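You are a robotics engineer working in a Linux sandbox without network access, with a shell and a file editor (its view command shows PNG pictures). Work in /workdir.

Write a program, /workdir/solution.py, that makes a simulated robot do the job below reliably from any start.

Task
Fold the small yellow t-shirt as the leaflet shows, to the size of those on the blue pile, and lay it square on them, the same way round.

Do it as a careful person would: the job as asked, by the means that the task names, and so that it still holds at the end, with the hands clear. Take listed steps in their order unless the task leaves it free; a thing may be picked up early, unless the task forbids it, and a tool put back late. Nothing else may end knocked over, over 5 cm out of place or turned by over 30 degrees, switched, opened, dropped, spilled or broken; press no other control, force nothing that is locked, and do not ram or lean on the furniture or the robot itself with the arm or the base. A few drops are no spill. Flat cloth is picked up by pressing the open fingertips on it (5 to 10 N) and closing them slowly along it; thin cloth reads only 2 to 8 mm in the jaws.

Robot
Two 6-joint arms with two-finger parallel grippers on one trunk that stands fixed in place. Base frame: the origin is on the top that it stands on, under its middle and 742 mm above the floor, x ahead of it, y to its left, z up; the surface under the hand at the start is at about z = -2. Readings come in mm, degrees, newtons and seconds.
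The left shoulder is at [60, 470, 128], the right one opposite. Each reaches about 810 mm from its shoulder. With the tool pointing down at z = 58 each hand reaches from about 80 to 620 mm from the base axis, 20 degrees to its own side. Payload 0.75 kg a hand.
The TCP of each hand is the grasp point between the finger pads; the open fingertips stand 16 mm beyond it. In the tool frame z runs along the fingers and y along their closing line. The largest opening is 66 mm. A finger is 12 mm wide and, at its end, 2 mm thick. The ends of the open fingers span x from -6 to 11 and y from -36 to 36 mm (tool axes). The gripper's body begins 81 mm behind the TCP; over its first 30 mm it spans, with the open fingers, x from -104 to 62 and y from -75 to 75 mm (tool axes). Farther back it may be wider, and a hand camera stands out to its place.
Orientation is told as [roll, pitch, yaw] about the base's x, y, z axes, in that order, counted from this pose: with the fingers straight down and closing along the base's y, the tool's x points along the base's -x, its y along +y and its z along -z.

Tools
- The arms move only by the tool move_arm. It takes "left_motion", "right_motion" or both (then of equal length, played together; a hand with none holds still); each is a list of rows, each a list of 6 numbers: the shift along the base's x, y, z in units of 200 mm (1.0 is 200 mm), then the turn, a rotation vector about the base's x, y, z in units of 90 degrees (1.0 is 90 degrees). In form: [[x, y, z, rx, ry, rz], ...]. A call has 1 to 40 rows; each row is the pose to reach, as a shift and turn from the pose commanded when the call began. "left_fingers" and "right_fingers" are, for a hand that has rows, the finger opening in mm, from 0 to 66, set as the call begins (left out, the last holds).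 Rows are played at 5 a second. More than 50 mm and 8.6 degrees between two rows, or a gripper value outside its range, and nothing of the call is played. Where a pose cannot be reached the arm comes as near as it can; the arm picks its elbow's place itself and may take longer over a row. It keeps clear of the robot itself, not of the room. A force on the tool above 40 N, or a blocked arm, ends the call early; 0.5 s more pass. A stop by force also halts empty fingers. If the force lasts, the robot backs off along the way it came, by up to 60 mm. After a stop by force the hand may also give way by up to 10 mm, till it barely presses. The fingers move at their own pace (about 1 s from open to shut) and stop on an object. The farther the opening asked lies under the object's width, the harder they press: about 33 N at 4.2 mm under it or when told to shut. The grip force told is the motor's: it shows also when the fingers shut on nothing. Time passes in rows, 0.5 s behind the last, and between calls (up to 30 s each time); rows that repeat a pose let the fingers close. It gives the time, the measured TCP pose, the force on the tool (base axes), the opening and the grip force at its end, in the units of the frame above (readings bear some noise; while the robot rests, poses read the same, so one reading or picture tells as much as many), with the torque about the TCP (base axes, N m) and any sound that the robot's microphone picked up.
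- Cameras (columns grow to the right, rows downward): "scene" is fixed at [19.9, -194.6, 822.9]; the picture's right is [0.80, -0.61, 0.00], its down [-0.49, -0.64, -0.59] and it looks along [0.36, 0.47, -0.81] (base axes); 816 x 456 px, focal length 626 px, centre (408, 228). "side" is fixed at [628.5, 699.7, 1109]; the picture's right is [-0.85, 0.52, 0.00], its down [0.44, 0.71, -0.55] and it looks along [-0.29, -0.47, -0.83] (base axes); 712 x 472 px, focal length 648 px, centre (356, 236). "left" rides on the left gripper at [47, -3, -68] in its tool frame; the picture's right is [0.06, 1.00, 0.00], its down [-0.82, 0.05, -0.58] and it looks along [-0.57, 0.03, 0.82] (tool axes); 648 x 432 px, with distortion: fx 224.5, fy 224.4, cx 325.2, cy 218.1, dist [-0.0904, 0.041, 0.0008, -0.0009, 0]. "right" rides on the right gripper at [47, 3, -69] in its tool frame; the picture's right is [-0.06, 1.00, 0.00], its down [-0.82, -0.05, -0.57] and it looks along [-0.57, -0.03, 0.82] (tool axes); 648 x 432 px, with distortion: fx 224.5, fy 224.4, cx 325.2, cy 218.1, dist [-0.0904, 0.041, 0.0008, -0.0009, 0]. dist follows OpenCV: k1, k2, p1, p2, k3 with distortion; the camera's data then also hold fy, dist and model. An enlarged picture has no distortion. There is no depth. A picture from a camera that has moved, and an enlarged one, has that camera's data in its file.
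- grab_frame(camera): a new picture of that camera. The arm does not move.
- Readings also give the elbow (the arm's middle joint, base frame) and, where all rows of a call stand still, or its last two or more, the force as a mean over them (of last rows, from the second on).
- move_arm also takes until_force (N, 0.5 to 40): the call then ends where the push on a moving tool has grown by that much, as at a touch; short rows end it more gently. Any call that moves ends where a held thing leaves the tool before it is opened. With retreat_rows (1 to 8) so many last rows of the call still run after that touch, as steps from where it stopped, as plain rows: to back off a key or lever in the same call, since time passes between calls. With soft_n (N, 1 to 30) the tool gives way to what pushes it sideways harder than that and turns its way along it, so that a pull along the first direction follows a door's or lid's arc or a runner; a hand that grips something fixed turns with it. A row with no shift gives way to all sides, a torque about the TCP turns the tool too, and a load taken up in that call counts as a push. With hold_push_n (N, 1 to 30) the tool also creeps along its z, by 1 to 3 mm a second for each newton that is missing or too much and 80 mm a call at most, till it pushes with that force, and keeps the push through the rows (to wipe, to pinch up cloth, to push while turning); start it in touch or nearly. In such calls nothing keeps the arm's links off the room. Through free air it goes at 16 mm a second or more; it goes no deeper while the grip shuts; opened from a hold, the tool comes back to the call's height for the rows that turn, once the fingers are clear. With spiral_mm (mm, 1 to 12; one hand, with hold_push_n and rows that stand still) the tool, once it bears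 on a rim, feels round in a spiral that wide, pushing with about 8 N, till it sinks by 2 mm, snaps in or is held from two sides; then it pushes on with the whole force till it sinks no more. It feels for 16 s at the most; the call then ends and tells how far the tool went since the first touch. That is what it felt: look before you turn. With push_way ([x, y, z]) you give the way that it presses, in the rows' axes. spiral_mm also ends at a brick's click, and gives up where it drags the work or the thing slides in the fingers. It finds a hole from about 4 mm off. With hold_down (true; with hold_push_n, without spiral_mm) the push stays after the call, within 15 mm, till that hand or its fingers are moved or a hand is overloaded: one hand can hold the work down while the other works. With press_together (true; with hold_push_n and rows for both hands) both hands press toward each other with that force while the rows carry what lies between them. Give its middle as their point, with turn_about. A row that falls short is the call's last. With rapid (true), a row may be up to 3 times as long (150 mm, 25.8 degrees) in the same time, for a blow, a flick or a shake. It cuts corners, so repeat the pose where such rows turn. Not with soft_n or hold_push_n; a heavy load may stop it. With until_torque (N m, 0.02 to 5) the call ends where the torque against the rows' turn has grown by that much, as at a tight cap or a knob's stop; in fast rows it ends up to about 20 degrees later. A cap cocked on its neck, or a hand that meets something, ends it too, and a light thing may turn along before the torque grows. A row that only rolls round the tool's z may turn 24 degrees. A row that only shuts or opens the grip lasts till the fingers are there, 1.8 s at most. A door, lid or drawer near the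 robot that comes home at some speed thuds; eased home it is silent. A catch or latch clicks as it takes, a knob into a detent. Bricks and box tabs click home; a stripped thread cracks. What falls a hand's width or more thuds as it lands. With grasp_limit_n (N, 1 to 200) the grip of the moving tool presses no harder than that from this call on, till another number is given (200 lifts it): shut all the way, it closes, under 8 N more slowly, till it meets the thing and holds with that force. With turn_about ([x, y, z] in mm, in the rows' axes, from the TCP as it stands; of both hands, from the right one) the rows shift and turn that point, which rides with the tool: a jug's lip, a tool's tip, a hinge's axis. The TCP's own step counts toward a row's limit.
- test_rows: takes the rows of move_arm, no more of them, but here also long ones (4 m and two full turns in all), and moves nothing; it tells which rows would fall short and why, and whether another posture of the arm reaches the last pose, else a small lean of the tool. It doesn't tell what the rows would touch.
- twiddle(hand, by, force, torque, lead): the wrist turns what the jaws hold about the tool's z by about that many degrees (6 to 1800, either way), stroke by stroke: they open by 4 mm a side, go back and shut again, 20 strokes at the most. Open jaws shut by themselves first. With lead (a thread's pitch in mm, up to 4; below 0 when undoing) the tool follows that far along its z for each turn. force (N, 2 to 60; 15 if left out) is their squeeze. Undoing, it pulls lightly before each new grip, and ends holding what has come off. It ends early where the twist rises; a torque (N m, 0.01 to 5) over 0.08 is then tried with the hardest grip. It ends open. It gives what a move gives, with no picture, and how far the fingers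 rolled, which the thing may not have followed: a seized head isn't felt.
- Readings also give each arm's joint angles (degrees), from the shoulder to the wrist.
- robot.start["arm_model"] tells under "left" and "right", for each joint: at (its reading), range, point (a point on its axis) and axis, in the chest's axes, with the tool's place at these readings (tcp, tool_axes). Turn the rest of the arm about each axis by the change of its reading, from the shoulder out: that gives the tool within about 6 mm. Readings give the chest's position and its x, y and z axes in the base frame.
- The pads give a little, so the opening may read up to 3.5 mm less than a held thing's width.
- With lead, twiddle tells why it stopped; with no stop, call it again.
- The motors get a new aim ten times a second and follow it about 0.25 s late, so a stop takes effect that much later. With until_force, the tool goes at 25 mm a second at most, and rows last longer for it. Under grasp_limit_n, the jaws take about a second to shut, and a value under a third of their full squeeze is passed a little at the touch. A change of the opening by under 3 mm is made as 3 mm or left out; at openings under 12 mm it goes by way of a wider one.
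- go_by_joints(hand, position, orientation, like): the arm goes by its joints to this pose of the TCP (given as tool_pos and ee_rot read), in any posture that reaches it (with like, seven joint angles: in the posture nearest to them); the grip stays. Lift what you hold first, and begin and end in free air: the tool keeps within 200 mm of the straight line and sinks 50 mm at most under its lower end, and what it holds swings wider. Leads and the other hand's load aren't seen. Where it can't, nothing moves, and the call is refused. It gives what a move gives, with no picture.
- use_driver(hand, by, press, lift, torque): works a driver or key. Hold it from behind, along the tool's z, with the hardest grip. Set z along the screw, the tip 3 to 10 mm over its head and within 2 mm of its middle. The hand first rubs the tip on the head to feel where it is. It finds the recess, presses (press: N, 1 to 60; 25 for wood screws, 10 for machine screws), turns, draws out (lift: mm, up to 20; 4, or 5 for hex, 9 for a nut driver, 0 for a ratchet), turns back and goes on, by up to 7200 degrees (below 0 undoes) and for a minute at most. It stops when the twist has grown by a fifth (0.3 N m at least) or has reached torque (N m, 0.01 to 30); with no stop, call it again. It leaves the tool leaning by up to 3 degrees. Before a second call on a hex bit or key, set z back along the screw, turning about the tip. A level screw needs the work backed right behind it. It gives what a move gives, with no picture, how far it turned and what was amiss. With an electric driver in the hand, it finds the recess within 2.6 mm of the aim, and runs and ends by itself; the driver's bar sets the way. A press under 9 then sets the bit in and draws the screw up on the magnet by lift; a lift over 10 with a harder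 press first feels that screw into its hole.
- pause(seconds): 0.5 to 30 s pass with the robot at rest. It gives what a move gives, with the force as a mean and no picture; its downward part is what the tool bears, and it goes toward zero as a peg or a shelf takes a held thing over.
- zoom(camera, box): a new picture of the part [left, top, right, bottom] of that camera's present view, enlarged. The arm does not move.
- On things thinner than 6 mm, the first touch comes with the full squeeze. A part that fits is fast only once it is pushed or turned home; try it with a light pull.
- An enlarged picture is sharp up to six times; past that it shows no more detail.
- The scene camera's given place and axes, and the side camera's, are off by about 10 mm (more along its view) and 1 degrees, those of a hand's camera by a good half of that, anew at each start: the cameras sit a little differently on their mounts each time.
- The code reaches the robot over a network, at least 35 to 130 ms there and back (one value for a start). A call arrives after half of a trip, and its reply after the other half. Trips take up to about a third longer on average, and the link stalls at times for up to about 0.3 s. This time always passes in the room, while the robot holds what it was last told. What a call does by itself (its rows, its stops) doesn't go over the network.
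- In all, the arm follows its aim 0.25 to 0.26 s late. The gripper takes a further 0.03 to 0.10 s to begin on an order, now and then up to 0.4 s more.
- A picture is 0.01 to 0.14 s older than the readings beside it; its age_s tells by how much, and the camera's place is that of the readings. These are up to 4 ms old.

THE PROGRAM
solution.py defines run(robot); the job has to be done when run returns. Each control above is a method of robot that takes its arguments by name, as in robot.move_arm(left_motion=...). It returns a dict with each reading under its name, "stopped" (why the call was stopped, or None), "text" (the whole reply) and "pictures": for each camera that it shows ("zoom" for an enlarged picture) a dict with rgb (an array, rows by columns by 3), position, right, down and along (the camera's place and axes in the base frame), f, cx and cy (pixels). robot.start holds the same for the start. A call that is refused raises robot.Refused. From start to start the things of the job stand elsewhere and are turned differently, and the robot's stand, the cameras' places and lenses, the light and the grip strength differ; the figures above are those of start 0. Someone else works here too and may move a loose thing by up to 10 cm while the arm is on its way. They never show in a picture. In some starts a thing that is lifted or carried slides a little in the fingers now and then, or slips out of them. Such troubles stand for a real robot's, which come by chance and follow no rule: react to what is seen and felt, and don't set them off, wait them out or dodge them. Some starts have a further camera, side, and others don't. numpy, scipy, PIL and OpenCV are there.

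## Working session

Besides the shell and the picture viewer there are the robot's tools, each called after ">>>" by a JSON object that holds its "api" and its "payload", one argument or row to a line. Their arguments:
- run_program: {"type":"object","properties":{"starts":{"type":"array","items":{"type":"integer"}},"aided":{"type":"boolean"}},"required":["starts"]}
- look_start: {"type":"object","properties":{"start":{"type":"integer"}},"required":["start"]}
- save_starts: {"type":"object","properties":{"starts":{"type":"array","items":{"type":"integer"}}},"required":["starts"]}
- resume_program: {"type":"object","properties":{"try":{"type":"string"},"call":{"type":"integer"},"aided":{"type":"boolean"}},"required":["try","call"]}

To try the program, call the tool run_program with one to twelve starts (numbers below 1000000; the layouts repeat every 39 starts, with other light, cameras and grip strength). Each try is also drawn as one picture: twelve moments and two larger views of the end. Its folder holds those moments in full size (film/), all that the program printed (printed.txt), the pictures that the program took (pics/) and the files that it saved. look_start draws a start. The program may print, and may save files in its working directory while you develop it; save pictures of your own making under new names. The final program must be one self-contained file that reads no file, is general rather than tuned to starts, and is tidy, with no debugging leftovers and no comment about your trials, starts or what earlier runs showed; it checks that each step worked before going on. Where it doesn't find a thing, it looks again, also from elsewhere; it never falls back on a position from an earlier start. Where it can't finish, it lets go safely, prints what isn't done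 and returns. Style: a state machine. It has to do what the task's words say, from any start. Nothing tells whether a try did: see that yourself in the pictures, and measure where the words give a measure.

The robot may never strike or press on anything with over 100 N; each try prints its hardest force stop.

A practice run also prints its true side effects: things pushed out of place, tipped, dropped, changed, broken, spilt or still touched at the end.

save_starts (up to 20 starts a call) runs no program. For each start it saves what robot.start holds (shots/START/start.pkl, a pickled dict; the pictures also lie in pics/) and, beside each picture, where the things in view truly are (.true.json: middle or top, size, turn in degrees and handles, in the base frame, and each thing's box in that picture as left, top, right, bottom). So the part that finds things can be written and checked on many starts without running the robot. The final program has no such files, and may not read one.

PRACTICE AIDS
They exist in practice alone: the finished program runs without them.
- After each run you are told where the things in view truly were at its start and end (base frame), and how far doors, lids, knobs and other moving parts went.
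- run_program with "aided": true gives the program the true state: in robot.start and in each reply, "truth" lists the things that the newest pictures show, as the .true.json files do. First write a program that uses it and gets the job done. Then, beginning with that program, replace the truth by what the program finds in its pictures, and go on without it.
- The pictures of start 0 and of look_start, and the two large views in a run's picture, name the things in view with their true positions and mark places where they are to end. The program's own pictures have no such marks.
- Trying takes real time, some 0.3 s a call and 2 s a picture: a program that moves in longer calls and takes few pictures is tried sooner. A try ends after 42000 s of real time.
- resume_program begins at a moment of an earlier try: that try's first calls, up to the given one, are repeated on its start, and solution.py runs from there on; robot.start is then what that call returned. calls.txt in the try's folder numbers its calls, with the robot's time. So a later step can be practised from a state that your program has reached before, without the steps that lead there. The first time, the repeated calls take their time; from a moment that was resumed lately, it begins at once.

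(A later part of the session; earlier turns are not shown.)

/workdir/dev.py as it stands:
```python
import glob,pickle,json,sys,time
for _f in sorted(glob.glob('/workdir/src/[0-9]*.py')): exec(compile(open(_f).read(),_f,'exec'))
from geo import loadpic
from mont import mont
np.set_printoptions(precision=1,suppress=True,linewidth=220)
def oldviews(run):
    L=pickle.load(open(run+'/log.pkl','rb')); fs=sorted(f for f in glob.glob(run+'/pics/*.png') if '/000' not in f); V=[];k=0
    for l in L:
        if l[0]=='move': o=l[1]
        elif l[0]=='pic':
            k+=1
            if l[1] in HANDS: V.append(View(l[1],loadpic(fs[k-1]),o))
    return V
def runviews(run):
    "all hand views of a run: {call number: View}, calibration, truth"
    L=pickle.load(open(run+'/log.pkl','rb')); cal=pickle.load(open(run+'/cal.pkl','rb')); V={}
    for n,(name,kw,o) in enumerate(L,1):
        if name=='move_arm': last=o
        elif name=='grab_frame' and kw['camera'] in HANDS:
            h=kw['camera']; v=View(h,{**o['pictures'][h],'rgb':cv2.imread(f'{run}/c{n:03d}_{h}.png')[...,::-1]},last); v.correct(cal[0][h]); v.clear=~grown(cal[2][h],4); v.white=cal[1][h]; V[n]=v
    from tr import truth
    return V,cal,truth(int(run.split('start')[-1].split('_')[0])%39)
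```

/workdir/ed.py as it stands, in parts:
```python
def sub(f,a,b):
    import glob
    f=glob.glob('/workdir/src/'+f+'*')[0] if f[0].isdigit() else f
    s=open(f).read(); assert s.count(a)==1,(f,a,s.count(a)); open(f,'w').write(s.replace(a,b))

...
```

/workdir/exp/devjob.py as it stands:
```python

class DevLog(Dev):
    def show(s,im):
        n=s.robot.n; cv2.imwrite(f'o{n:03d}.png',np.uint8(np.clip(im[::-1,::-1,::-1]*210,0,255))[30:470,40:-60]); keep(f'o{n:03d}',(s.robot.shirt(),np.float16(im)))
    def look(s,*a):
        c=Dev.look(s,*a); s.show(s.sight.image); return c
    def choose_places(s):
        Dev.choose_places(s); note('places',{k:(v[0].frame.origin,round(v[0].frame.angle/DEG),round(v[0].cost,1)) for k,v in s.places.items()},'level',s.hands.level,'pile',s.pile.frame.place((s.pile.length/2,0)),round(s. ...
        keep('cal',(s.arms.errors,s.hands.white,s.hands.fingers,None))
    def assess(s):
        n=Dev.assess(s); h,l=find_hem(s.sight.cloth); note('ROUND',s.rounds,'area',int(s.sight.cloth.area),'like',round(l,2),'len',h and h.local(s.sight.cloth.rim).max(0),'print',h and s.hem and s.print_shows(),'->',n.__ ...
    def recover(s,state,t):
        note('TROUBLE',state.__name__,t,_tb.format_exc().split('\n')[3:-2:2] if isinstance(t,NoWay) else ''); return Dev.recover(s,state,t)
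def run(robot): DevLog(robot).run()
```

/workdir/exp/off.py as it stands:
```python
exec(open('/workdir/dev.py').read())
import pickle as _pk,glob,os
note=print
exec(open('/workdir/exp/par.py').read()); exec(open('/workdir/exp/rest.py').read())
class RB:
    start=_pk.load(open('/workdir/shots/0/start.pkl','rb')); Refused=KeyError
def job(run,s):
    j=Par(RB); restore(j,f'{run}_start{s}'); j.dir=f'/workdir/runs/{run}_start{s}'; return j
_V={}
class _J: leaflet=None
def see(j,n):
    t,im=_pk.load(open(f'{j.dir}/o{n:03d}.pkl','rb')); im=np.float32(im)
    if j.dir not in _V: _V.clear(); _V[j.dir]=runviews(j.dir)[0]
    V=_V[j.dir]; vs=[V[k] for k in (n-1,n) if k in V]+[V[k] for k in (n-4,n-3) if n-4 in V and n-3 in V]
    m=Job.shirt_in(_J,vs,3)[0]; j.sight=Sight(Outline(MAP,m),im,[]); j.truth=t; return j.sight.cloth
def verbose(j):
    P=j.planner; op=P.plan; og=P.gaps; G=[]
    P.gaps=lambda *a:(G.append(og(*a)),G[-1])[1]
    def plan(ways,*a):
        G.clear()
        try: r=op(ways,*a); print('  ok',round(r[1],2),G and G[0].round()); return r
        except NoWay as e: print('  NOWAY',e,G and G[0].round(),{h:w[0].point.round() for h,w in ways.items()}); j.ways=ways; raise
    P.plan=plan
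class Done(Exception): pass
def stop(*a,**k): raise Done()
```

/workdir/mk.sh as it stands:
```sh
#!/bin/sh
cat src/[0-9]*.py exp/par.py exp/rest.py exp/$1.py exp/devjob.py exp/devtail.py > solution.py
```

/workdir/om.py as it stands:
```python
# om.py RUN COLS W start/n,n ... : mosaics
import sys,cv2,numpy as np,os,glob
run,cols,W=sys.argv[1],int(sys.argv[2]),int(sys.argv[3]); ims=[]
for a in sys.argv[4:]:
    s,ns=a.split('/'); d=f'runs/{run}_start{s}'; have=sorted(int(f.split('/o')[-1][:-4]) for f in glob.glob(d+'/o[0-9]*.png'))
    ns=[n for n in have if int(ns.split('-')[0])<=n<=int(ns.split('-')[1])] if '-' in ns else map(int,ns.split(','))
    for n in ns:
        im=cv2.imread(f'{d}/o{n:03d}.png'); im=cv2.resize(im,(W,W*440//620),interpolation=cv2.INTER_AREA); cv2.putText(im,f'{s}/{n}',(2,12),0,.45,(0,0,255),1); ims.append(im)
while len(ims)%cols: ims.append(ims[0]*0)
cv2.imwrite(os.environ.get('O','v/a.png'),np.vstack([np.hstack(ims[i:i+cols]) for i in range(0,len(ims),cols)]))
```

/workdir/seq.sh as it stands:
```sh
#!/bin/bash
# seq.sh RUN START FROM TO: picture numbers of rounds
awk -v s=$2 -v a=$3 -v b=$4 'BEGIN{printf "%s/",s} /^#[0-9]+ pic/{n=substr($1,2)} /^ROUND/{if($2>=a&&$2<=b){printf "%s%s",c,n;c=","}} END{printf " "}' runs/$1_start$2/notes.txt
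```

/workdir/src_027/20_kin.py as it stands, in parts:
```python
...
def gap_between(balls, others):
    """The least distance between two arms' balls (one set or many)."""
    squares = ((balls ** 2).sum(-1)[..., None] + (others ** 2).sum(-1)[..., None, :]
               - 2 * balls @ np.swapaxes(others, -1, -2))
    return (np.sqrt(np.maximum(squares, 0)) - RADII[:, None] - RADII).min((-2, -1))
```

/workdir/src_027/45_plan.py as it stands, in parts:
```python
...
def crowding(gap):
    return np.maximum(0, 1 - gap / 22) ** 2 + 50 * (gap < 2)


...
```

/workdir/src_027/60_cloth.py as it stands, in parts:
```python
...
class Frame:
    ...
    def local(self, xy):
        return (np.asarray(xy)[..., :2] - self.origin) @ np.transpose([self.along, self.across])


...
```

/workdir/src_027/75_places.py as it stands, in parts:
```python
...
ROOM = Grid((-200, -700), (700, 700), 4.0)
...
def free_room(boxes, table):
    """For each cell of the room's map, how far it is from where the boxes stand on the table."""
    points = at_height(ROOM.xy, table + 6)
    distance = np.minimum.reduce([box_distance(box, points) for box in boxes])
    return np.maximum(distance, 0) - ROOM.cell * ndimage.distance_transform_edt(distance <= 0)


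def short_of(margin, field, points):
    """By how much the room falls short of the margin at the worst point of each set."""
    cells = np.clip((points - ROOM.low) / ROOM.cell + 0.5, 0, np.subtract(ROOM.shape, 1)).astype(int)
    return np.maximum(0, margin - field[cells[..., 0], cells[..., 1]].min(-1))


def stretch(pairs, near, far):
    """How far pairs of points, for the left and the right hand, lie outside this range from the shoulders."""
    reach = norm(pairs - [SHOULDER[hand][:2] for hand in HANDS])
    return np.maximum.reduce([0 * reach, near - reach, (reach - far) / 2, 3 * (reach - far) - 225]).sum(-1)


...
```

View /workdir/runs/027_start1594/film.png

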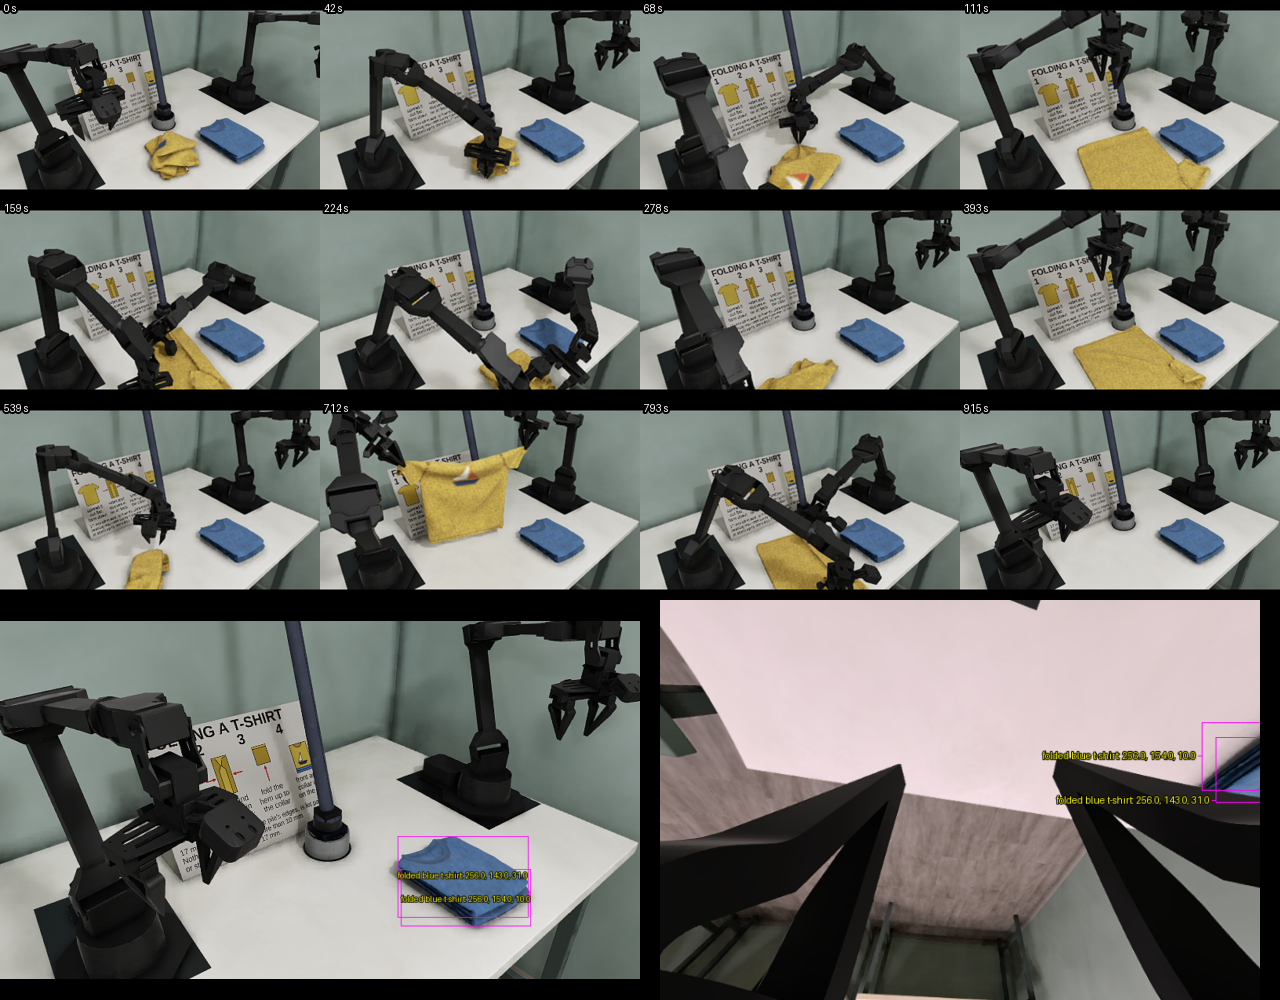

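```bash
cd /workdir && grep -n -E "ROUND|PLACES|TROUBLE" runs/027_start1594/notes.txt | cut -c1-220 | tail -22; awk '/ROUND 23/{p=1} p{print; n++} n>22{exit}' runs/027_start1594/notes.txt | cut -c1-240; cat /tmp/q10.py
```

```text
315:ROUND 10 area 76970 like 0.23 len [358.3 178.8] print False -> spread_by_ends
334:ROUND 11 area 91734 like 0.64 len [391.9 187.4] print True -> spread_by_ends
352:ROUND 12 area 97805 like 0.83 len [322.7 217.8] print False -> lay_by_hem
371:ROUND 13 area 129825 like 0.89 len [413.  246.6] print False -> string_out
385:ROUND 14 area 48314 like 0.52 len [196.2 197. ] print False -> string_out
401:ROUND 15 area 58488 like 0.0 len [212.5 163.6] print False -> spread_by_ends
420:ROUND 16 area 93019 like 0.62 len [337.3 273.9] print False -> spread_by_ends
440:ROUND 17 area 103479 like 0.99 len [314.6 255.2] print False -> lay_by_hem
460:ROUND 18 area 139295 like 0.95 len [432.6 240.5] print True -> turn_over
474:ROUND 19 area 69156 like 0.0 len [225.4 279.2] print False -> spread_by_ends
497:ROUND 20 area 100075 like 0.36 len [334.9 229.2] print True -> spread_by_ends
515:ROUND 21 area 101832 like 0.99 len [325.5 250.5] print False -> lay_by_hem
535:ROUND 22 area 137853 like 0.94 len [433.9 227.2] print False -> fold_side
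587:ROUND 23 area 71406 like 0.0 len None print None -> spread_by_ends
606:TROUBLE assess the shirt is not found 
618:TROUBLE assess the shirt is not found 
630:TROUBLE assess the shirt is not found 
642:TROUBLE assess the shirt is not found 
654:TROUBLE assess the shirt is not found 
666:TROUBLE assess the shirt is not found 
678:TROUBLE assess the shirt is not found 
690:TROUBLE assess the shirt is not found 
ROUND 23 area 71406 like 0.0 len None print None -> spread_by_ends
#515 830.8s/4847 rows 9 l:[89 17 40] F[-0.5 -0.4  1.1] w35.6/0 r:[ 433 -218   40] F[1.  0.  1.1] w35.6/0 
#516 832.1s/4852 rows 4 l:[87 10  2] F[ 0.6 -0.8 10.2] w35.3/0 r:[ 438 -210    2] F[0.2 0.1 5.4] w35.6/0 
#517 837.7s/4894 rows 1 l:[86  9  3] F[-0.4  0.5  6.3] w3.7/9 r:[ 438 -209    2] F[-0.5 -0.7  5.7] w3.4/32 
#518 840.9s/4915 rows 13 l:[124  37 350] F[ 0.4  0.6 -3.4] w3.4/9 r:[ 161 -375  366] F[0.8 1.6 2.1] w3.1/33 
#519 843.3s/4930 rows 5 l:[ 95  67 360] F[ 0.9 -2.2 -4.9] w3.4/9 r:[ 135 -407  367] F[0.6 6.4 2.3] w3.1/33 
#520 846.6s/4951 rows 12 l:[434 103  13] F[-3.8 -0.2  0.1] w3.4/9 r:[ 473 -367   11] F[-4.3  1.4  0.6] w2.8/33 
#521 847.4s/4956 rows 1 l:[441 102  11] F[-4.   0.9  0. ] w3.4/9 r:[ 488 -366    9] F[-4.1  2.4  0.7] w2.8/33 
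#522 848.6s/4963 rows 1 l:[442 106  10] F[-2.6  2.6  0.4] w30.4/0 r:[ 490 -370    9] F[-4.1 -0.4 -0.1] w29.8/0 
#523 849.7s/4969 rows 3 l:[442 106  53] F[-0.2  0.3 -1.1] w30.4/0 r:[ 489 -372   59] F[-0.3  0.  -2.1] w29.8/0 
#524 851.5s/4971 rows 6 l:[235 164 356] F[ 0.3 -1.1  0.6] w66.0/0 r:[ 242 -222  356] F[ 0.   0.2 -0.8] w66.0/0 
#525 pic left
#526 pic right
#527 853.1s/4973 rows 4 l:[314 384 364] F[ 1.7 -0.1  2.4] w66.0/0 r:[ 319 -462  366] F[ 3.  -0.3  1.4] w66.0/0 
#528 pic left
#529 pic right
#530 855.2s/4976 rows 6 l:[174 175 365] F[-1.2  1.9 -3.4] w66.0/0 r:[ 176 -238  364] F[2.  3.2 2.5] w66.0/0 
#531 pic left
#532 pic right
TROUBLE assess the shirt is not found 
#533 857.0s/4978 rows 1 l:[173 174 365] F[-0.4  3.  -2.6] w30.1/0 r:[ 175 -238  364] F[2.  1.9 3.1] w29.8/0 
#534 858.2s/4979 rows 3 l:[172 173 427] F[-0.5  2.7 -2.9] w30.1/0 r:[ 173 -242  432] F[ 0.3 -2.1 -4.4] w29.8/0 
#535 859.4s/4980 rows 3 l:[224 173 366] F[ 0.2 -0.8  2. ] w66.0/0 r:[ 233 -225  371] F[0.3 0.8 2. ] w66.0/0 
exec(open('/workdir/exp/off.py').read())
seen={}
for d in sorted(glob.glob('runs/02[1-6]_*')): seen[int(d.split('start')[1])%39]=d
ims=[]
for k in sorted(seen):
    if len(sys.argv)>1 and str(k) not in sys.argv[1:]: continue
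    d=seen[k]; j=job(d[5:8],int(d.split('start')[1])); R=j.room
    im=np.full(ROOM.xy.shape[:2]+(3,),255,np.uint8); im[R.low<=0]=200; im[R.hard<=0]=60; im[R.pile<=0]=(255,120,0)
    px=lambda P:np.int32((np.asarray(P)-ROOM.low)/ROOM.cell)[:,::-1]
    p=j.places['spread'][0]; cv2.polylines(im,[px(p.frame.place([(0,235),(80,170),(310,160),(310,-160),(80,-170),(0,-235)]))],True,(0,0,255))
    f=j.places['flat'][0]; H=np.array([(0,155),(245,155),(243,205),(318,252),(375,155),(425,50)]); cv2.polylines(im,[px(f.frame.place(np.r_[H,H[::-1]*[1,-1]]))],True,(0,160,0))
    im=np.ascontiguousarray(im[::-1,::-1][20:200,50:-50]); cv2.putText(im,'%d: %.1f %.1f'%(k,p.cost,f.cost),(3,12),0,.45,(255,0,255)); ims.append(im)
    print(k,p.frame.origin,round(p.frame.angle/DEG),round(p.cost,1),'pile room',ROOM.sample(R.pile,p.frame.place(both_sides([(5,235),(45,235),(85,235)]))).min().round())
while len(ims)%7: ims.append(ims[0]*0)
cv2.imwrite('v/a.png',np.vstack([np.hstack(ims[i:i+7]) for i in range(0,len(ims),7)]))
```

```bash
cd /workdir && python3 /tmp/q10.py 2 9 16 17 29 34 37; cp v/a.png v/b.png; python3 om.py 027 5 310 $(./seq.sh 027 1594 1 23); cat exp/off.py; grep -n "far_edge\|FAR" runs/027_start1594/notes.txt | head
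```

```text
2 [ 348. -148.] 160 0.7 pile room 34.0
9 [ 360. -172.] 165 6.7 pile room 66.0
16 [ 360. -148.] 165 1.4 pile room 105.0
17 [ 360. -124.] 165 0.5 pile room 118.0
29 [ 360. -160.] 165 3.3 pile room 92.0
34 [ 456. -136.] 180 10.4 pile room 1.0
37 [ 348. -148.] 160 0.7 pile room 30.0
exec(open('/workdir/dev.py').read())
import pickle as _pk,glob,os
note=print
exec(open('/workdir/exp/par.py').read()); exec(open('/workdir/exp/rest.py').read())
class RB:
    start=_pk.load(open('/workdir/shots/0/start.pkl','rb')); Refused=KeyError
def job(run,s):
    j=Par(RB); restore(j,f'{run}_start{s}'); j.dir=f'/workdir/runs/{run}_start{s}'; return j
_V={}
class _J: leaflet=None
def see(j,n):
    t,im=_pk.load(open(f'{j.dir}/o{n:03d}.pkl','rb')); im=np.float32(im)
    if j.dir not in _V: _V.clear(); _V[j.dir]=runviews(j.dir)[0]
    V=_V[j.dir]; vs=[V[k] for k in (n-1,n) if k in V]+[V[k] for k in (n-4,n-3) if n-4 in V and n-3 in V]
    m=Job.shirt_in(_J,vs,3)[0]; j.sight=Sight(Outline(MAP,m),im,[]); j.truth=t; return j.sight.cloth
def verbose(j):
    P=j.planner; op=P.plan; og=P.gaps; G=[]
    P.gaps=lambda *a:(G.append(og(*a)),G[-1])[1]
    def plan(ways,*a):
        G.clear()
        try: r=op(ways,*a); print('  ok',round(r[1],2),G and G[0].round()); return r
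        except NoWay as e: print('  NOWAY',e,G and G[0].round(),{h:w[0].point.round() for h,w in ways.items()}); j.ways=ways; raise
    P.plan=plan
class Done(Exception): pass
def stop(*a,**k): raise Done()
```

View /workdir/v/b.png

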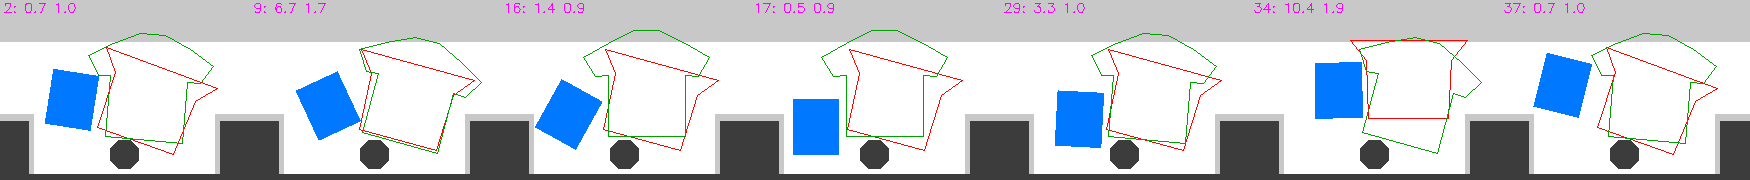

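View /workdir/v/a.png

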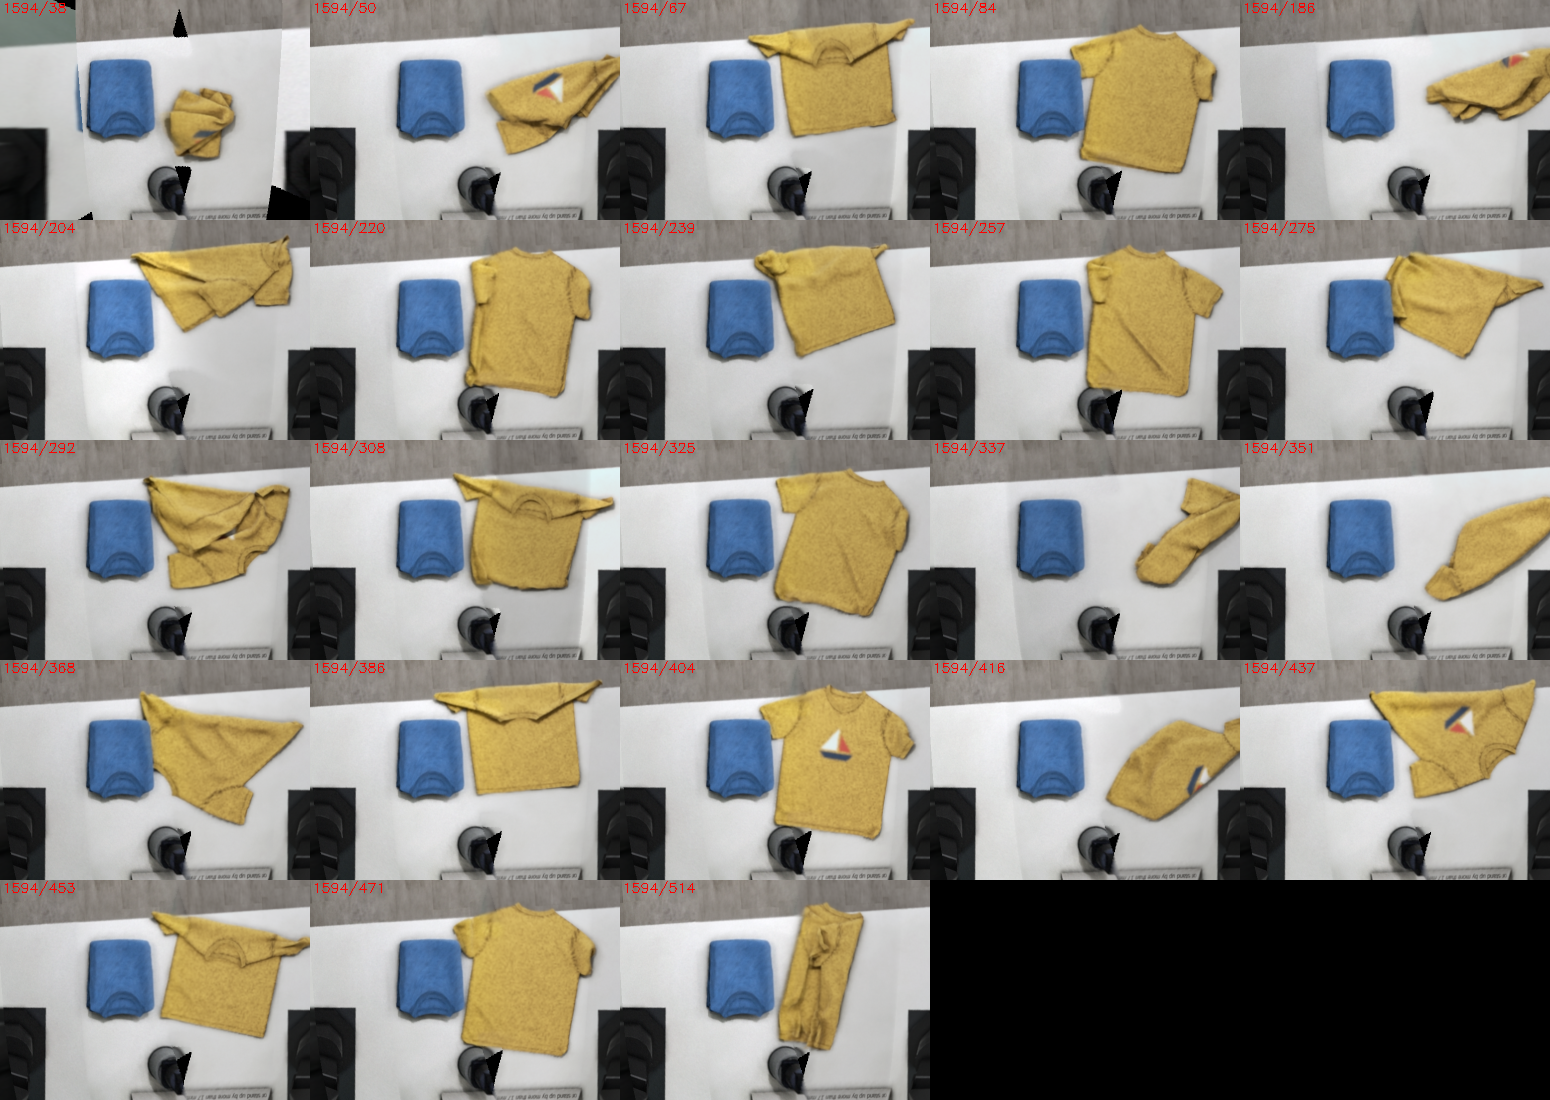

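```bash
cd /workdir && cat ed.py && PYTHONPATH=. python3 - <<'E'
from ed import sub
sub('75','''        self.low = np.minimum(free_room(plates, planner.table), -far_edge.local(ROOM.xy)[..., 0])
''','''        self.edge = -far_edge.local(ROOM.xy)[..., 0]
        self.low = np.minimum(free_room(plates, planner.table), self.edge)
''')
sub('75','''                         + (stretch(high, 220, 620) / 35) ** 2 + np.max([''','''                         + (short_of(70, self.edge, origins[:, None]) / 6) ** 2
                         + (stretch(high, 220, 620) / 35) ** 2 + np.max([''')
E
./mk.sh e15 >/dev/null; sed -i "s/02\[1-6\]/02[1-7]/" /tmp/q10.py; python3 /tmp/q10.py 2 9 16 17 29 34 37; cat /tmp/q14.py
```

```text
def sub(f,a,b):
    import glob
    f=glob.glob('/workdir/src/'+f+'*')[0] if f[0].isdigit() else f
    s=open(f).read(); assert s.count(a)==1,(f,a,s.count(a)); open(f,'w').write(s.replace(a,b))

def cut(f,a,b,new):
    import glob
    f=glob.glob('/workdir/src/'+f+'*')[0] if f[0].isdigit() else f
    s=open(f).read(); assert s.count(a)==1,(f,a,s.count(a)); i=s.index(a); j=s.index(b,i); open(f,'w').write(s[:i]+new+s[j:])
2 [ 348. -148.] 160 0.7 pile room 34.0
9 [ 360. -172.] 165 6.4 pile room 67.0
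16 [ 360. -148.] 165 1.4 pile room 105.0
17 [ 360. -124.] 165 0.5 pile room 118.0
29 [ 360. -160.] 165 3.3 pile room 92.0
34 [ 372. -220.] 160 11.6 pile room 19.0
37 [ 348. -148.] 160 0.7 pile room 31.0
exec(open('/workdir/exp/off.py').read())
import re
want=set(map(int,sys.argv[1:]))
for d in sorted(glob.glob('runs/02[4-7]_*')):
    s=int(d[14:])
    if want and s%39 not in want: continue
    T=open(d+'/notes.txt').read()
    for m in re.finditer(r'#(\d+) pic right\n.*\nBLOCK packet \[.*\] (\S+) \[.*carry_to_pile',T):
        j=job(d[5:8],s); j.planner.swivel_offset={h:j.arms.errors[h][0] for h in HANDS}
        j.packet=fit_block(see(j,int(m[1])),float(m[2])*DEG); P={}
        def pinch(p,*a): P.update(p); raise Done
        j.hands.pinch=pinch
        try: j.carry_to_pile()
        except NoWay: print(s,s%39,'NOWAY'); continue
        except Done: pass
        B={h:body(h,P[h],8) for h in HANDS}; F={h:forward(h,P[h]) for h in HANDS}
        print(s,s%39,'gap %d'%norm(F['left'][0][9]-F['right'][0][9]),np.int_(gap_between(*B.values())),'room',[int(j.planner.clearance(h,B[h]).min()) for h in HANDS],'x',[F[h][1][9][:,0].round(1) for h in HANDS])
        if want: print('    z',[F[h][1][k][:,2].round(1) for k in (9,-1) for h in HANDS])
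```

View /workdir/v/a.png

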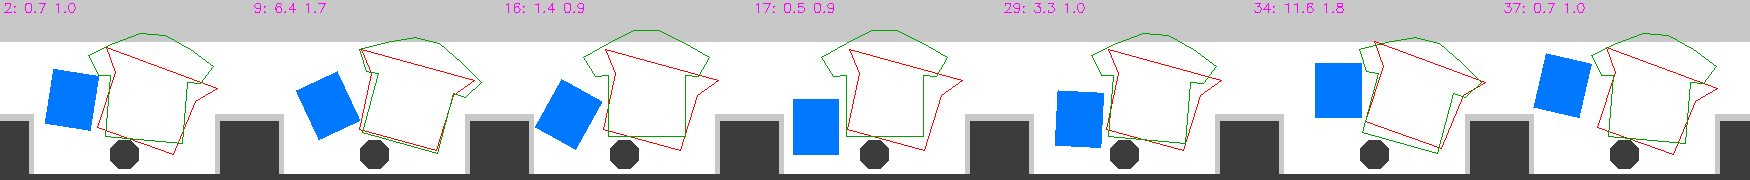

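```bash
cd /workdir && cat src/20_kin.py | sed -n 40,103p; python3 /tmp/q14.py 33 24 5 10 32 2>&1 | cut -c1-250; grep -n "meet the other" runs/027_start1593/notes.txt | cut -c1-500; cat /tmp/q13.py
```

```text
def inverse(hand, point, axes):
    """Joint angles (elbow up) for one pose or many; out of reach the elbow comes out just past its limit."""
    w = point - WRIST_TO_TIP * axes[..., 2] - SHOULDER[hand]
    swivel = np.arctan2(w[..., 1], w[..., 0])
    bend = (norm(w) ** 2 - UPPER_ARM ** 2 - FOREARM ** 2) / (2 * UPPER_ARM * FOREARM)
    elbow = np.arccos(np.clip(bend, -1, np.cos(JOINT_LOW[2] - 0.06)))
    shoulder = (np.arctan2(norm(w[..., :2]), w[..., 2])
                - np.arctan2(FOREARM * np.sin(elbow), UPPER_ARM + FOREARM * np.cos(elbow)))
    m = spin(1, -shoulder - elbow) @ spin(2, -swivel) @ axes
    return np.stack([swivel, shoulder, elbow, np.arctan2(m[..., 1, 2], m[..., 0, 2]),
                     np.arccos(np.clip(m[..., 2, 2], -1, 1)),
                     np.arctan2(m[..., 2, 1], -m[..., 2, 0])], -1)


def shifted(hand, q, shift, offsets=0.0):
    """The joints that move the fingertips by this much; at a joint's limit the tool turns a little."""
    point, axes = forward(hand, q)
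    exact, low, high = inverse(hand, point + shift, axes), JOINT_LOW + offsets, JOINT_HIGH + offsets
    if ((exact > low) & (exact < high)).all() and abs(exact - q).max() < 1:
        return exact

    def misfit(x):
        reached, turned = forward(hand, x)
        return np.r_[reached - point - shift, 30 * turn_between(axes, turned), 10 * (x - q)]

    return least_squares(misfit, np.clip(q, low, high), bounds=(low, high), max_nfev=15).x


def azimuth(hand, point):
    return bearing(np.asarray(point)[:2] - SHOULDER[hand][:2])


def read_pose(reply, hand):
    axes = Rotation.from_euler("xyz", reply[hand + "_ee_rot"], degrees=True).as_matrix() @ FINGERS_DOWN
    return np.array(reply[hand + "_tool_pos"]) + TCP_TO_TIP * axes[:, 2], axes



# Balls that cover the gripper: x, y, z from the fingertips' middle, share of the opening in y, radius.
GRIPPER = np.array([[2, 3, -10, 0.5, 9], [2, -3, -10, -0.5, 9], [0, 7, -42, 0.5, 16],
                    [0, -7, -42, -0.5, 16], [0, 10, -80, 0.5, 24], [0, -10, -80, -0.5, 24],
                    [0, 52, -110, 0, 30], [0, -52, -110, 0, 30], [47, 0, -92, 0, 22],
                    [-82, 10, -125, 0, 33], [-82, -10, -125, 0, 33], [-40, 0, -150, 0, 26],
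                    [0, 0, -150, 0, 42], [0, 0, -216, 0, 42]])
ALONG_LINK = np.array([0.0, 0.2, 0.4, 0.6, 0.8])[:, None]
RADII = np.r_[GRIPPER[:, 4], [40] * 9]


def body(hand, q, opening):
    """Middles of the balls that cover the gripper, the forearm and the upper arm."""
    elbow, wrist, axes = links(hand, q)
    elbow, wrist = elbow[..., None, :], wrist[..., None, :]
    local = GRIPPER[:, :3] + np.outer(GRIPPER[:, 3], [0, opening, 0]) + WRIST_TO_TIP * UP
    return np.concatenate([wrist + local @ np.swapaxes(axes, -1, -2), elbow + ALONG_LINK * (wrist - elbow),
                           elbow + ALONG_LINK[1:] * (SHOULDER[hand] - elbow)], -2)


def gap_between(balls, others):
    """The least distance between two arms' balls (one set or many)."""
    squares = ((balls ** 2).sum(-1)[..., None] + (others ** 2).sum(-1)[..., None, :]
               - 2 * balls @ np.swapaxes(others, -1, -2))
    return (np.sqrt(np.maximum(squares, 0)) - RADII[:, None] - RADII).min((-2, -1))
1448 5 gap 125 [28 29 31 31 31 31 34 34 32 16  9 29 28 16 26 28 28 28] room [2, 3] x [array([-0.1,  0.9, -0.5]), array([-0.2, -1. ,  0. ])]
    z [array([-0.6, -0.5, -0.7]), array([-0., -0., -1.]), array([-0.6, -0.5, -0.7]), array([ 0. , -0.2, -1. ])]
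1448 5 gap 125 [11 28 31 31 31 31 33 34 32 18  8 27 29 19 49 36 37 20] room [2, 12] x [array([-0.1,  0.9, -0.5]), array([-0.2, -1. ,  0. ])]
    z [array([-0.6, -0.5, -0.7]), array([-0., -0., -1.]), array([-0.6, -0.3, -0.7]), array([ 0. , -0.2, -1. ])]
1467 24 gap 125 [72 84 84 87 87 73 52 52 52 50  3 16 16 29 23 23 24 24] room [4, 10] x [array([ 0.2, -0.8,  0.5]), array([0.1, 1. , 0. ])]
    z [array([-0.5, -0.5, -0.7]), array([-0.6,  0.1, -0.8]), array([-0.6, -0.4, -0.7]), array([-0.6, -0.1, -0.8])]
1492 10 gap 125 [58 73 75 78 78 64 49 49 35 45 11 12 13 36 37 31 31 41] room [2, 5] x [array([-0.2,  0.9, -0.5]), array([0.2, 1. , 0. ])]
    z [array([-0.6, -0.5, -0.7]), array([-0.8,  0.2, -0.6]), array([-0.6, -0.5, -0.7]), array([-0.8, -0. , -0.6])]
1592 32 gap 125 [60 66 66 66 66 54 41 41 42 50 13 38 38 38 33 34 34 38] room [16, 5] x [array([-0.2,  0.9, -0.5]), array([ 0.2,  1. , -0. ])]
    z [array([-0.5, -0.5, -0.7]), array([-0.6,  0.1, -0.8]), array([-0.3, -0.4, -0.8]), array([-0.6,  0.1, -0.8])]
1593 33 gap 125 [28 44 47 47 47 26 21 22 22 18  7 10 16 17 19 20 22 25] room [19, 4] x [array([-0.5,  0.8, -0.3]), array([-0.3,  0.9, -0. ])]
    z [array([-0.6, -0.6, -0.6]), array([-0.9, -0.3, -0.3]), array([-0.2, -0.5, -0.8]), array([-0.5, -0.3, -0.8])]
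1593 33 gap 125 [47 44 44 44 44 32 19 20 31 21  4 10 17 17 18 18 32 32] room [13, 8] x [array([-0.6,  0.7, -0.4]), array([-0.5,  0.9, -0.1])]
    z [array([-0.5, -0.7, -0.5]), array([-0.8, -0.5, -0.2]), array([-0.4, -0.5, -0.7]), array([-0.6, -0.1, -0.8])]
218:   !! left hand out of reach, approached as far as the arm can: row 28 (row 28: the arm would meet the other arm; short by 5.0 mm and 0.0 degrees)
222:   !! right hand out of reach, approached as far as the arm can: row 1 (row 1: the arm would meet the other arm; short by 19.0 mm and 0.0 degrees)
422:   !! left hand out of reach, approached as far as the arm can: row 2 (row 2: the arm would meet the other arm; short by 8.0 mm and 0.0 degrees)
426:   !! right hand out of reach, approached as far as the arm can: row 1 (row 1: the arm would meet the other arm; short by 18.0 mm and 0.0 degrees)
428:   !! right hand out of reach, approached as far as the arm can: row 1 (row 1: the arm would meet the other arm; short by 24.0 mm and 0.0 degrees)
exec(open('/workdir/exp/off.py').read())
import re
names='tip+ tip- f+ f- k+ k- side+ side- cam back+ back- b2 body wrist e0 fo1 fo2 fo3 fo4 up1 up2 up3 up4'.split()
def rep(q,w):
    B={h:body(h,q[h],w[h]) for h in HANDS}; D=norm(B['left'][:,None]-B['right'])-RADII[:,None]-RADII; o=np.argsort(D.ravel())[:3]
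    return ' '.join('%s/%s %d'%(names[k//len(RADII)],names[k%len(RADII)],D.ravel()[k]) for k in o)
for d in sorted(glob.glob('runs/02[3-7]_*')):
    L=pickle.load(open(d+'/log.pkl','rb')); cal=pickle.load(open(d+'/cal.pkl','rb'))[0]
    for n,(nm,kw,o) in enumerate(L,1):
        if nm=='move_arm' and 'meet the other arm' in o['text']:
            q={h:inverse(h,*read_pose(o,h)) for h in HANDS}; w={h:o[h+'_gripper_width'] for h in HANDS}
            print(d[5:],int(d[14:])%39,n,re.findall(r'row \d+: the arm would meet the other arm; short by [\d.]+',o['text'])[0].replace('the arm would meet the other arm; ',''),'| read',rep(q,w),'| true',rep({h:q[h]+cal[h][:6] for h in HANDS},w))
            if '1593' in d: print('   ',*[(read_pose(o,h)[0].round(),read_pose(o,h)[1][:,2].round(2),read_pose(o,h)[1][:,0].round(2),(q[h]/DEG).round()) for h in HANDS],sep='\n     ')
    if '1593' in d: print({h:cal[h][:6]/DEG for h in HANDS})
```

```bash
cd /workdir && sed -n 205,226p runs/027_start1593/notes.txt | cut -c1-260; sed -n 412,430p runs/027_start1593/notes.txt | cut -c1-260; python3 /tmp/q13.py 2>&1 | cut -c1-260 | tail -32; python3 om.py 027 3 500 $(./seq.sh 027 1593 4 6)
```

```text
NOTE slide [465  63] 167 to [513  63] 167
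#181 268.7s/1546 rows 6 l:[292 418 263] F[ 1.8 -0.2  1.9] w65.9/0 r:[  40 -234  351] F[-0.1  1.7  2.9] w65.5/0 
#182 pic right
NOTE pile [  37 -248    9] [  45 -247   10] [  47 -249    7] [215 176   3   4]
#183 270.6s/1548 rows 6 l:[235 222 362] F[-1.4  2.9 -3.5] w65.9/0 r:[ 226 -165  364] F[-1.6 -2.8 -4.5] w65.5/0 
#184 pic left
#185 pic right
  truth own [[154, 200, 8], [141, 130, 13], [192, 110, 19], [217, 164, 20]] neck [108.0, 147.0, 1.0] open 0.29 top 41.0 {}
BLOCK packet [327 105] 167.1 [240 181   4   3] carry_to_pile
#186 275.5s/1554 rows 15 l:[179 199  51] F[ 0.2 -1.   2.1] w65.9/0 r:[126  88  41] F[0.3 1.2 0.9] w65.5/0 
#187 277.0s/1568 rows 4 l:[179 198  13] F[0.1 2.2 9. ] w65.9/0 r:[127  97   8] F[ 0.7  0.8 14.7] w65.5/0 
#188 279.2s/1613 rows 1 l:[178 197  12] F[-0.6  0.4  7.3] w7.8/22 r:[132  95   9] F[1.9 4.8 8.6] w8.6/23 
#189 285.5s/1751 rows 32 l:[-102 -204  209] F[ 0.4 -5.4  0.9] w6.9/20 r:[ -82 -323  214] F[ 0.4  3.3 -2. ] w7.6/21 
   !! left hand out of reach, approached as far as the arm can: row 28 (row 28: the arm would meet the other arm; short by 5.0 mm and 0.0 degrees)
TROUBLE carry_to_pile the right hand did not get there 
#190 286.7s/1780 rows 1 r:[ -82 -325  213] F[ 0.7  0.6 -1.7] w29.6/0 
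#191 287.5s/1798 rows 3 r:[ -82 -325  213] F[-0.9 -0.4 -1.2] w29.6/0 
   !! right hand out of reach, approached as far as the arm can: row 1 (row 1: the arm would meet the other arm; short by 19.0 mm and 0.0 degrees)
#192 288.8s/1814 rows 1 l:[-104 -202  244] F[1.2 0.8 0.1] w29.8/0 r:[ -83 -322  253] F[ 0.2 -0.2 -2.4] w29.6/0 
#193 292.9s/1827 rows 17 l:[238 213 362] F[ 2.2 -3.8  3.5] w65.9/0 r:[ 230 -160  364] F[1.3 0.8 2.4] w65.5/0 
#194 pic left
#195 pic right
  truth own [[119, 149, 12], [132, 96, 17], [166, 89, 15], [172, 159, 13]] neck [98.0, 139.0, 1.0] open 0.27 top 41.0 {}
BLOCK packet [315 125] 177.0 [231 175   3   8] carry_to_pile
#355 548.4s/3199 rows 10 l:[126 195  50] F[ 0.4 -0.7  0.9] w65.9/0 r:[122  76  41] F[-0.2  0.7  1.9] w65.9/0 
#356 550.0s/3211 rows 4 l:[127 187  12] F[ 0.7 -0.6  2.3] w65.9/0 r:[113  77   6] F[ 2.3 -7.2 16.6] w65.9/1 
#357 551.0s/3221 rows 1 l:[127 186  12] F[-1.   3.2 13.6] w65.9/0 
#358 556.6s/3302 rows 1 l:[127 185  12] F[-0.7 -3.6  9.5] w9.4/23 r:[114  76   6] F[1.6 5.2 8.3] w7.3/10 
#359 562.8s/3364 rows 28 l:[-100 -205  195] F[ 0.5  3.4 -0.9] w8.4/20 r:[ -78 -320  216] F[0.2 3.2 0.7] w4.8/23 
#360 563.6s/3373 rows 1 l:[-100 -205  197] F[ 0.9  6.1 -1.5] w8.4/20 r:[ -78 -317  205] F[0.4 1.3 1.5] w4.8/23 
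#361 564.4s/3383 rows 1 r:[ -78 -315  202] F[0.8 1.  1.3] w4.8/22 
#362 565.4s/3397 rows 18 l:[ -94 -204  195] F[ 0.9  3.9 -0.3] w8.4/20 r:[ -65 -319  197] F[-0.3  1.6 -2. ] w4.8/23 
   !! left hand out of reach, approached as far as the arm can: row 2 (row 2: the arm would meet the other arm; short by 8.0 mm and 0.0 degrees)
TROUBLE carry_to_pile the left hand did not get there 
#363 566.4s/3408 rows 1 r:[ -65 -320  197] F[ 0.1  0.7 -1.8] w29.8/0 
#364 567.2s/3414 rows 3 r:[ -65 -320  197] F[-0.3  0.2 -2.3] w29.8/0 
   !! right hand out of reach, approached as far as the arm can: row 1 (row 1: the arm would meet the other arm; short by 18.0 mm and 0.0 degrees)
#365 568.4s/3425 rows 1 l:[ -95 -204  235] F[-0.1  7.3 -1.9] w30.4/0 r:[ -64 -320  214] F[ 0.1 -0.3 -1.7] w29.8/0 
   !! right hand out of reach, approached as far as the arm can: row 1 (row 1: the arm would meet the other arm; short by 24.0 mm and 0.0 degrees)
#366 572.3s/3435 rows 16 l:[240 213 369] F[ 1.2 -3.4  2.8] w65.9/0 r:[ 229 -161  359] F[-2.3 -2.9 -2.9] w65.7/0 
#367 pic left
027_start1593 33 189 row 28: short by 5.0 | read back+/body -4 back-/body -2 back+/wrist 2 | true back+/body -1 back-/body 1 back+/wrist 7
   
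     (array([-102., -204.,  209.]), array([-0.6, -0.6, -0.5]), array([-0.6,  0.8, -0.3]), array([-94.,  52.,  36., -44.,  50., -16.]))
     (array([ -82., -323.,  214.]), array([-0.8, -0.4, -0.5]), array([-0.4,  0.9, -0.1]), array([ 84.,  -6., 119.,  49., 107., 151.]))
027_start1593 33 191 row 1: short by 19.0 | read back+/body -3 back-/body -1 back+/wrist 2 | true back+/body 0 back-/body 2 back+/wrist 7
   
     (array([-102., -204.,  207.]), array([-0.6, -0.6, -0.5]), array([-0.6,  0.8, -0.3]), array([-94.,  52.,  36., -44.,  50., -16.]))
     (array([ -82., -325.,  213.]), array([-0.8, -0.4, -0.5]), array([-0.4,  0.9, -0.1]), array([ 85.,  -7., 119.,  48., 107., 152.]))
027_start1593 33 362 row 2: short by 8.0 | read back+/body -5 back-/body 0 back+/wrist 7 | true back+/body -2 back-/body 4 back+/wrist 12
   
     (array([ -94., -204.,  195.]), array([-0.6, -0.6, -0.5]), array([-0.6,  0.8, -0.3]), array([-93.,  52.,  38., -45.,  49., -14.]))
     (array([ -65., -319.,  197.]), array([-0.8, -0.4, -0.4]), array([-0.4,  0.9, -0.1]), array([ 80.,  -3., 121.,  47., 107., 145.]))
027_start1593 33 364 row 1: short by 18.0 | read back+/body -5 back-/body 0 back+/wrist 8 | true back+/body -1 back-/body 5 back+/wrist 13
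   
     (array([ -94., -204.,  195.]), array([-0.6, -0.6, -0.5]), array([-0.6,  0.8, -0.3]), array([-93.,  52.,  38., -45.,  49., -14.]))
     (array([ -65., -320.,  197.]), array([-0.8, -0.4, -0.5]), array([-0.4,  0.9, -0.1]), array([ 80.,  -3., 121.,  46., 107., 145.]))
027_start1593 33 365 row 1: short by 24.0 | read back+/body 2 back+/wrist 7 back-/body 11 | true back+/body 4 back+/wrist 12 back-/body 14
   
     (array([ -95., -204.,  235.]), array([-0.6, -0.6, -0.5]), array([-0.6,  0.8, -0.3]), array([-93.,  53.,  29., -41.,  55., -22.]))
     (array([ -64., -320.,  214.]), array([-0.8, -0.4, -0.5]), array([-0.4,  0.9, -0.1]), array([ 80.,  -5., 119.,  47., 110., 148.]))
{'left': array([0.1, 0.2, 0.1, 0.6, 2.3, 3.7]), 'right': array([-0.2, -0.4,  0.9,  1. ,  0.4, -0.7])}
```

View /workdir/v/a.png

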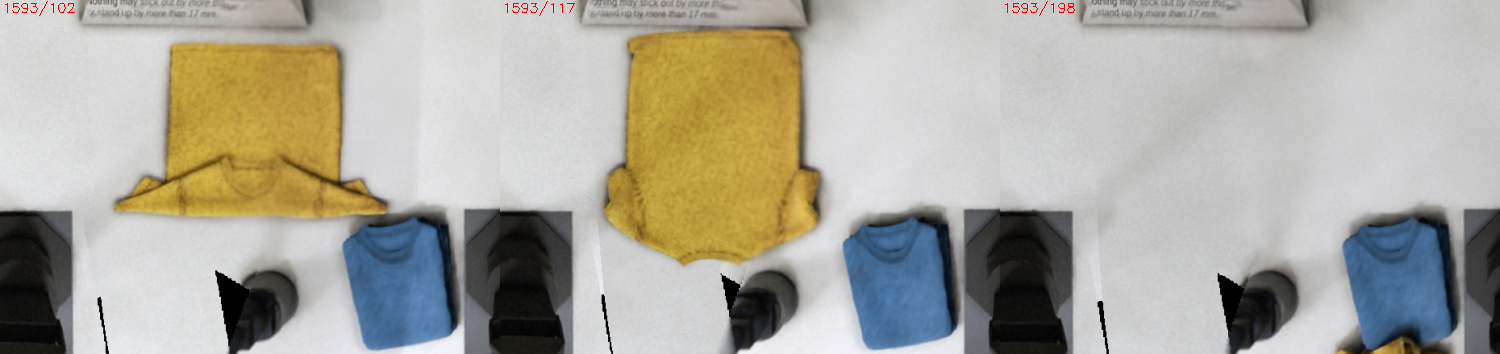

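```bash
cd /workdir && PYTHONPATH=. python3 - <<'E'
from ed import sub
sub('45','''                cost = cost + crowding(gap_between(balls, others[k]))
''','''                gap = gap_between(balls, others[k])
                cost = cost + crowding(gap) + 8 * np.clip(1 - gap / 18, 0, 0.7) ** 2
''')
E
./mk.sh e15 >/dev/null; python3 /tmp/q14.py 33 24 5 10 32 2>&1 | cut -c1-250
```

```text
1448 5 gap 125 [28 29 31 31 31 31 34 34 32 48 34 29 28 16 39 26 57 57] room [2, 3] x [array([-0.1,  0.9, -0.5]), array([-0.2, -1. ,  0. ])]
    z [array([-0.6, -0.5, -0.7]), array([ 0.3, -0.1, -1. ]), array([-0.6, -0.3, -0.7]), array([ 0.3,  0. , -1. ])]
1448 5 gap 125 [26 48 49 55 55 31 33 27 32 49 34 27 29 19 40 32 60 61] room [2, 19] x [array([-0.1,  0.9, -0.5]), array([-0.2, -1. , -0. ])]
    z [array([-0.6, -0.5, -0.7]), array([ 0.3, -0.1, -1. ]), array([-0.6, -0.3, -0.7]), array([ 0.3,  0. , -1. ])]
1467 24 gap 125 [72 84 84 87 87 73 52 52 52 70 16 17 23 29 23 23 24 24] room [4, 10] x [array([ 0.2, -0.8,  0.5]), array([0.3, 1. , 0.1])]
    z [array([-0.5, -0.5, -0.7]), array([-0.7,  0.3, -0.6]), array([-0.6, -0.4, -0.7]), array([-0.6, -0.1, -0.8])]
1492 10 gap 125 [58 73 75 78 78 64 49 49 35 45 22 31 31 36 37 38 58 41] room [2, 2] x [array([-0.2,  0.9, -0.5]), array([0.2, 1. , 0. ])]
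    z [array([-0.6, -0.5, -0.7]), array([-0.8,  0.2, -0.6]), array([-0.6, -0.5, -0.7]), array([-0.8, -0. , -0.6])]
1592 32 gap 125 [60 66 66 66 66 54 41 41 42 50 18 18 38 38 33 34 34 38] room [16, 5] x [array([-0.2,  0.9, -0.5]), array([ 0.2,  1. , -0. ])]
    z [array([-0.5, -0.5, -0.7]), array([-0.6,  0.1, -0.8]), array([-0.3, -0.4, -0.8]), array([-0.6,  0.1, -0.8])]
1593 33 gap 125 [28 44 47 47 47 26 21 22 22 18 21 23 16 17 19 20 22 24] room [7, 4] x [array([-0.5,  0.8, -0.3]), array([-0.3,  0.9, -0. ])]
    z [array([-0.6, -0.6, -0.6]), array([-0.9, -0.3, -0.3]), array([-0.4, -0.5, -0.7]), array([-0.7, -0.3, -0.6])]
1593 33 gap 125 [47 44 44 44 44 32 19 20 31 21 19 15 17 17 18 18 32 32] room [13, 6] x [array([-0.6,  0.7, -0.4]), array([-0.5,  0.9, -0.1])]
    z [array([-0.5, -0.7, -0.5]), array([-0.8, -0.5, -0.2]), array([-0.4, -0.5, -0.7]), array([-0.6, -0.1, -0.8])]
```

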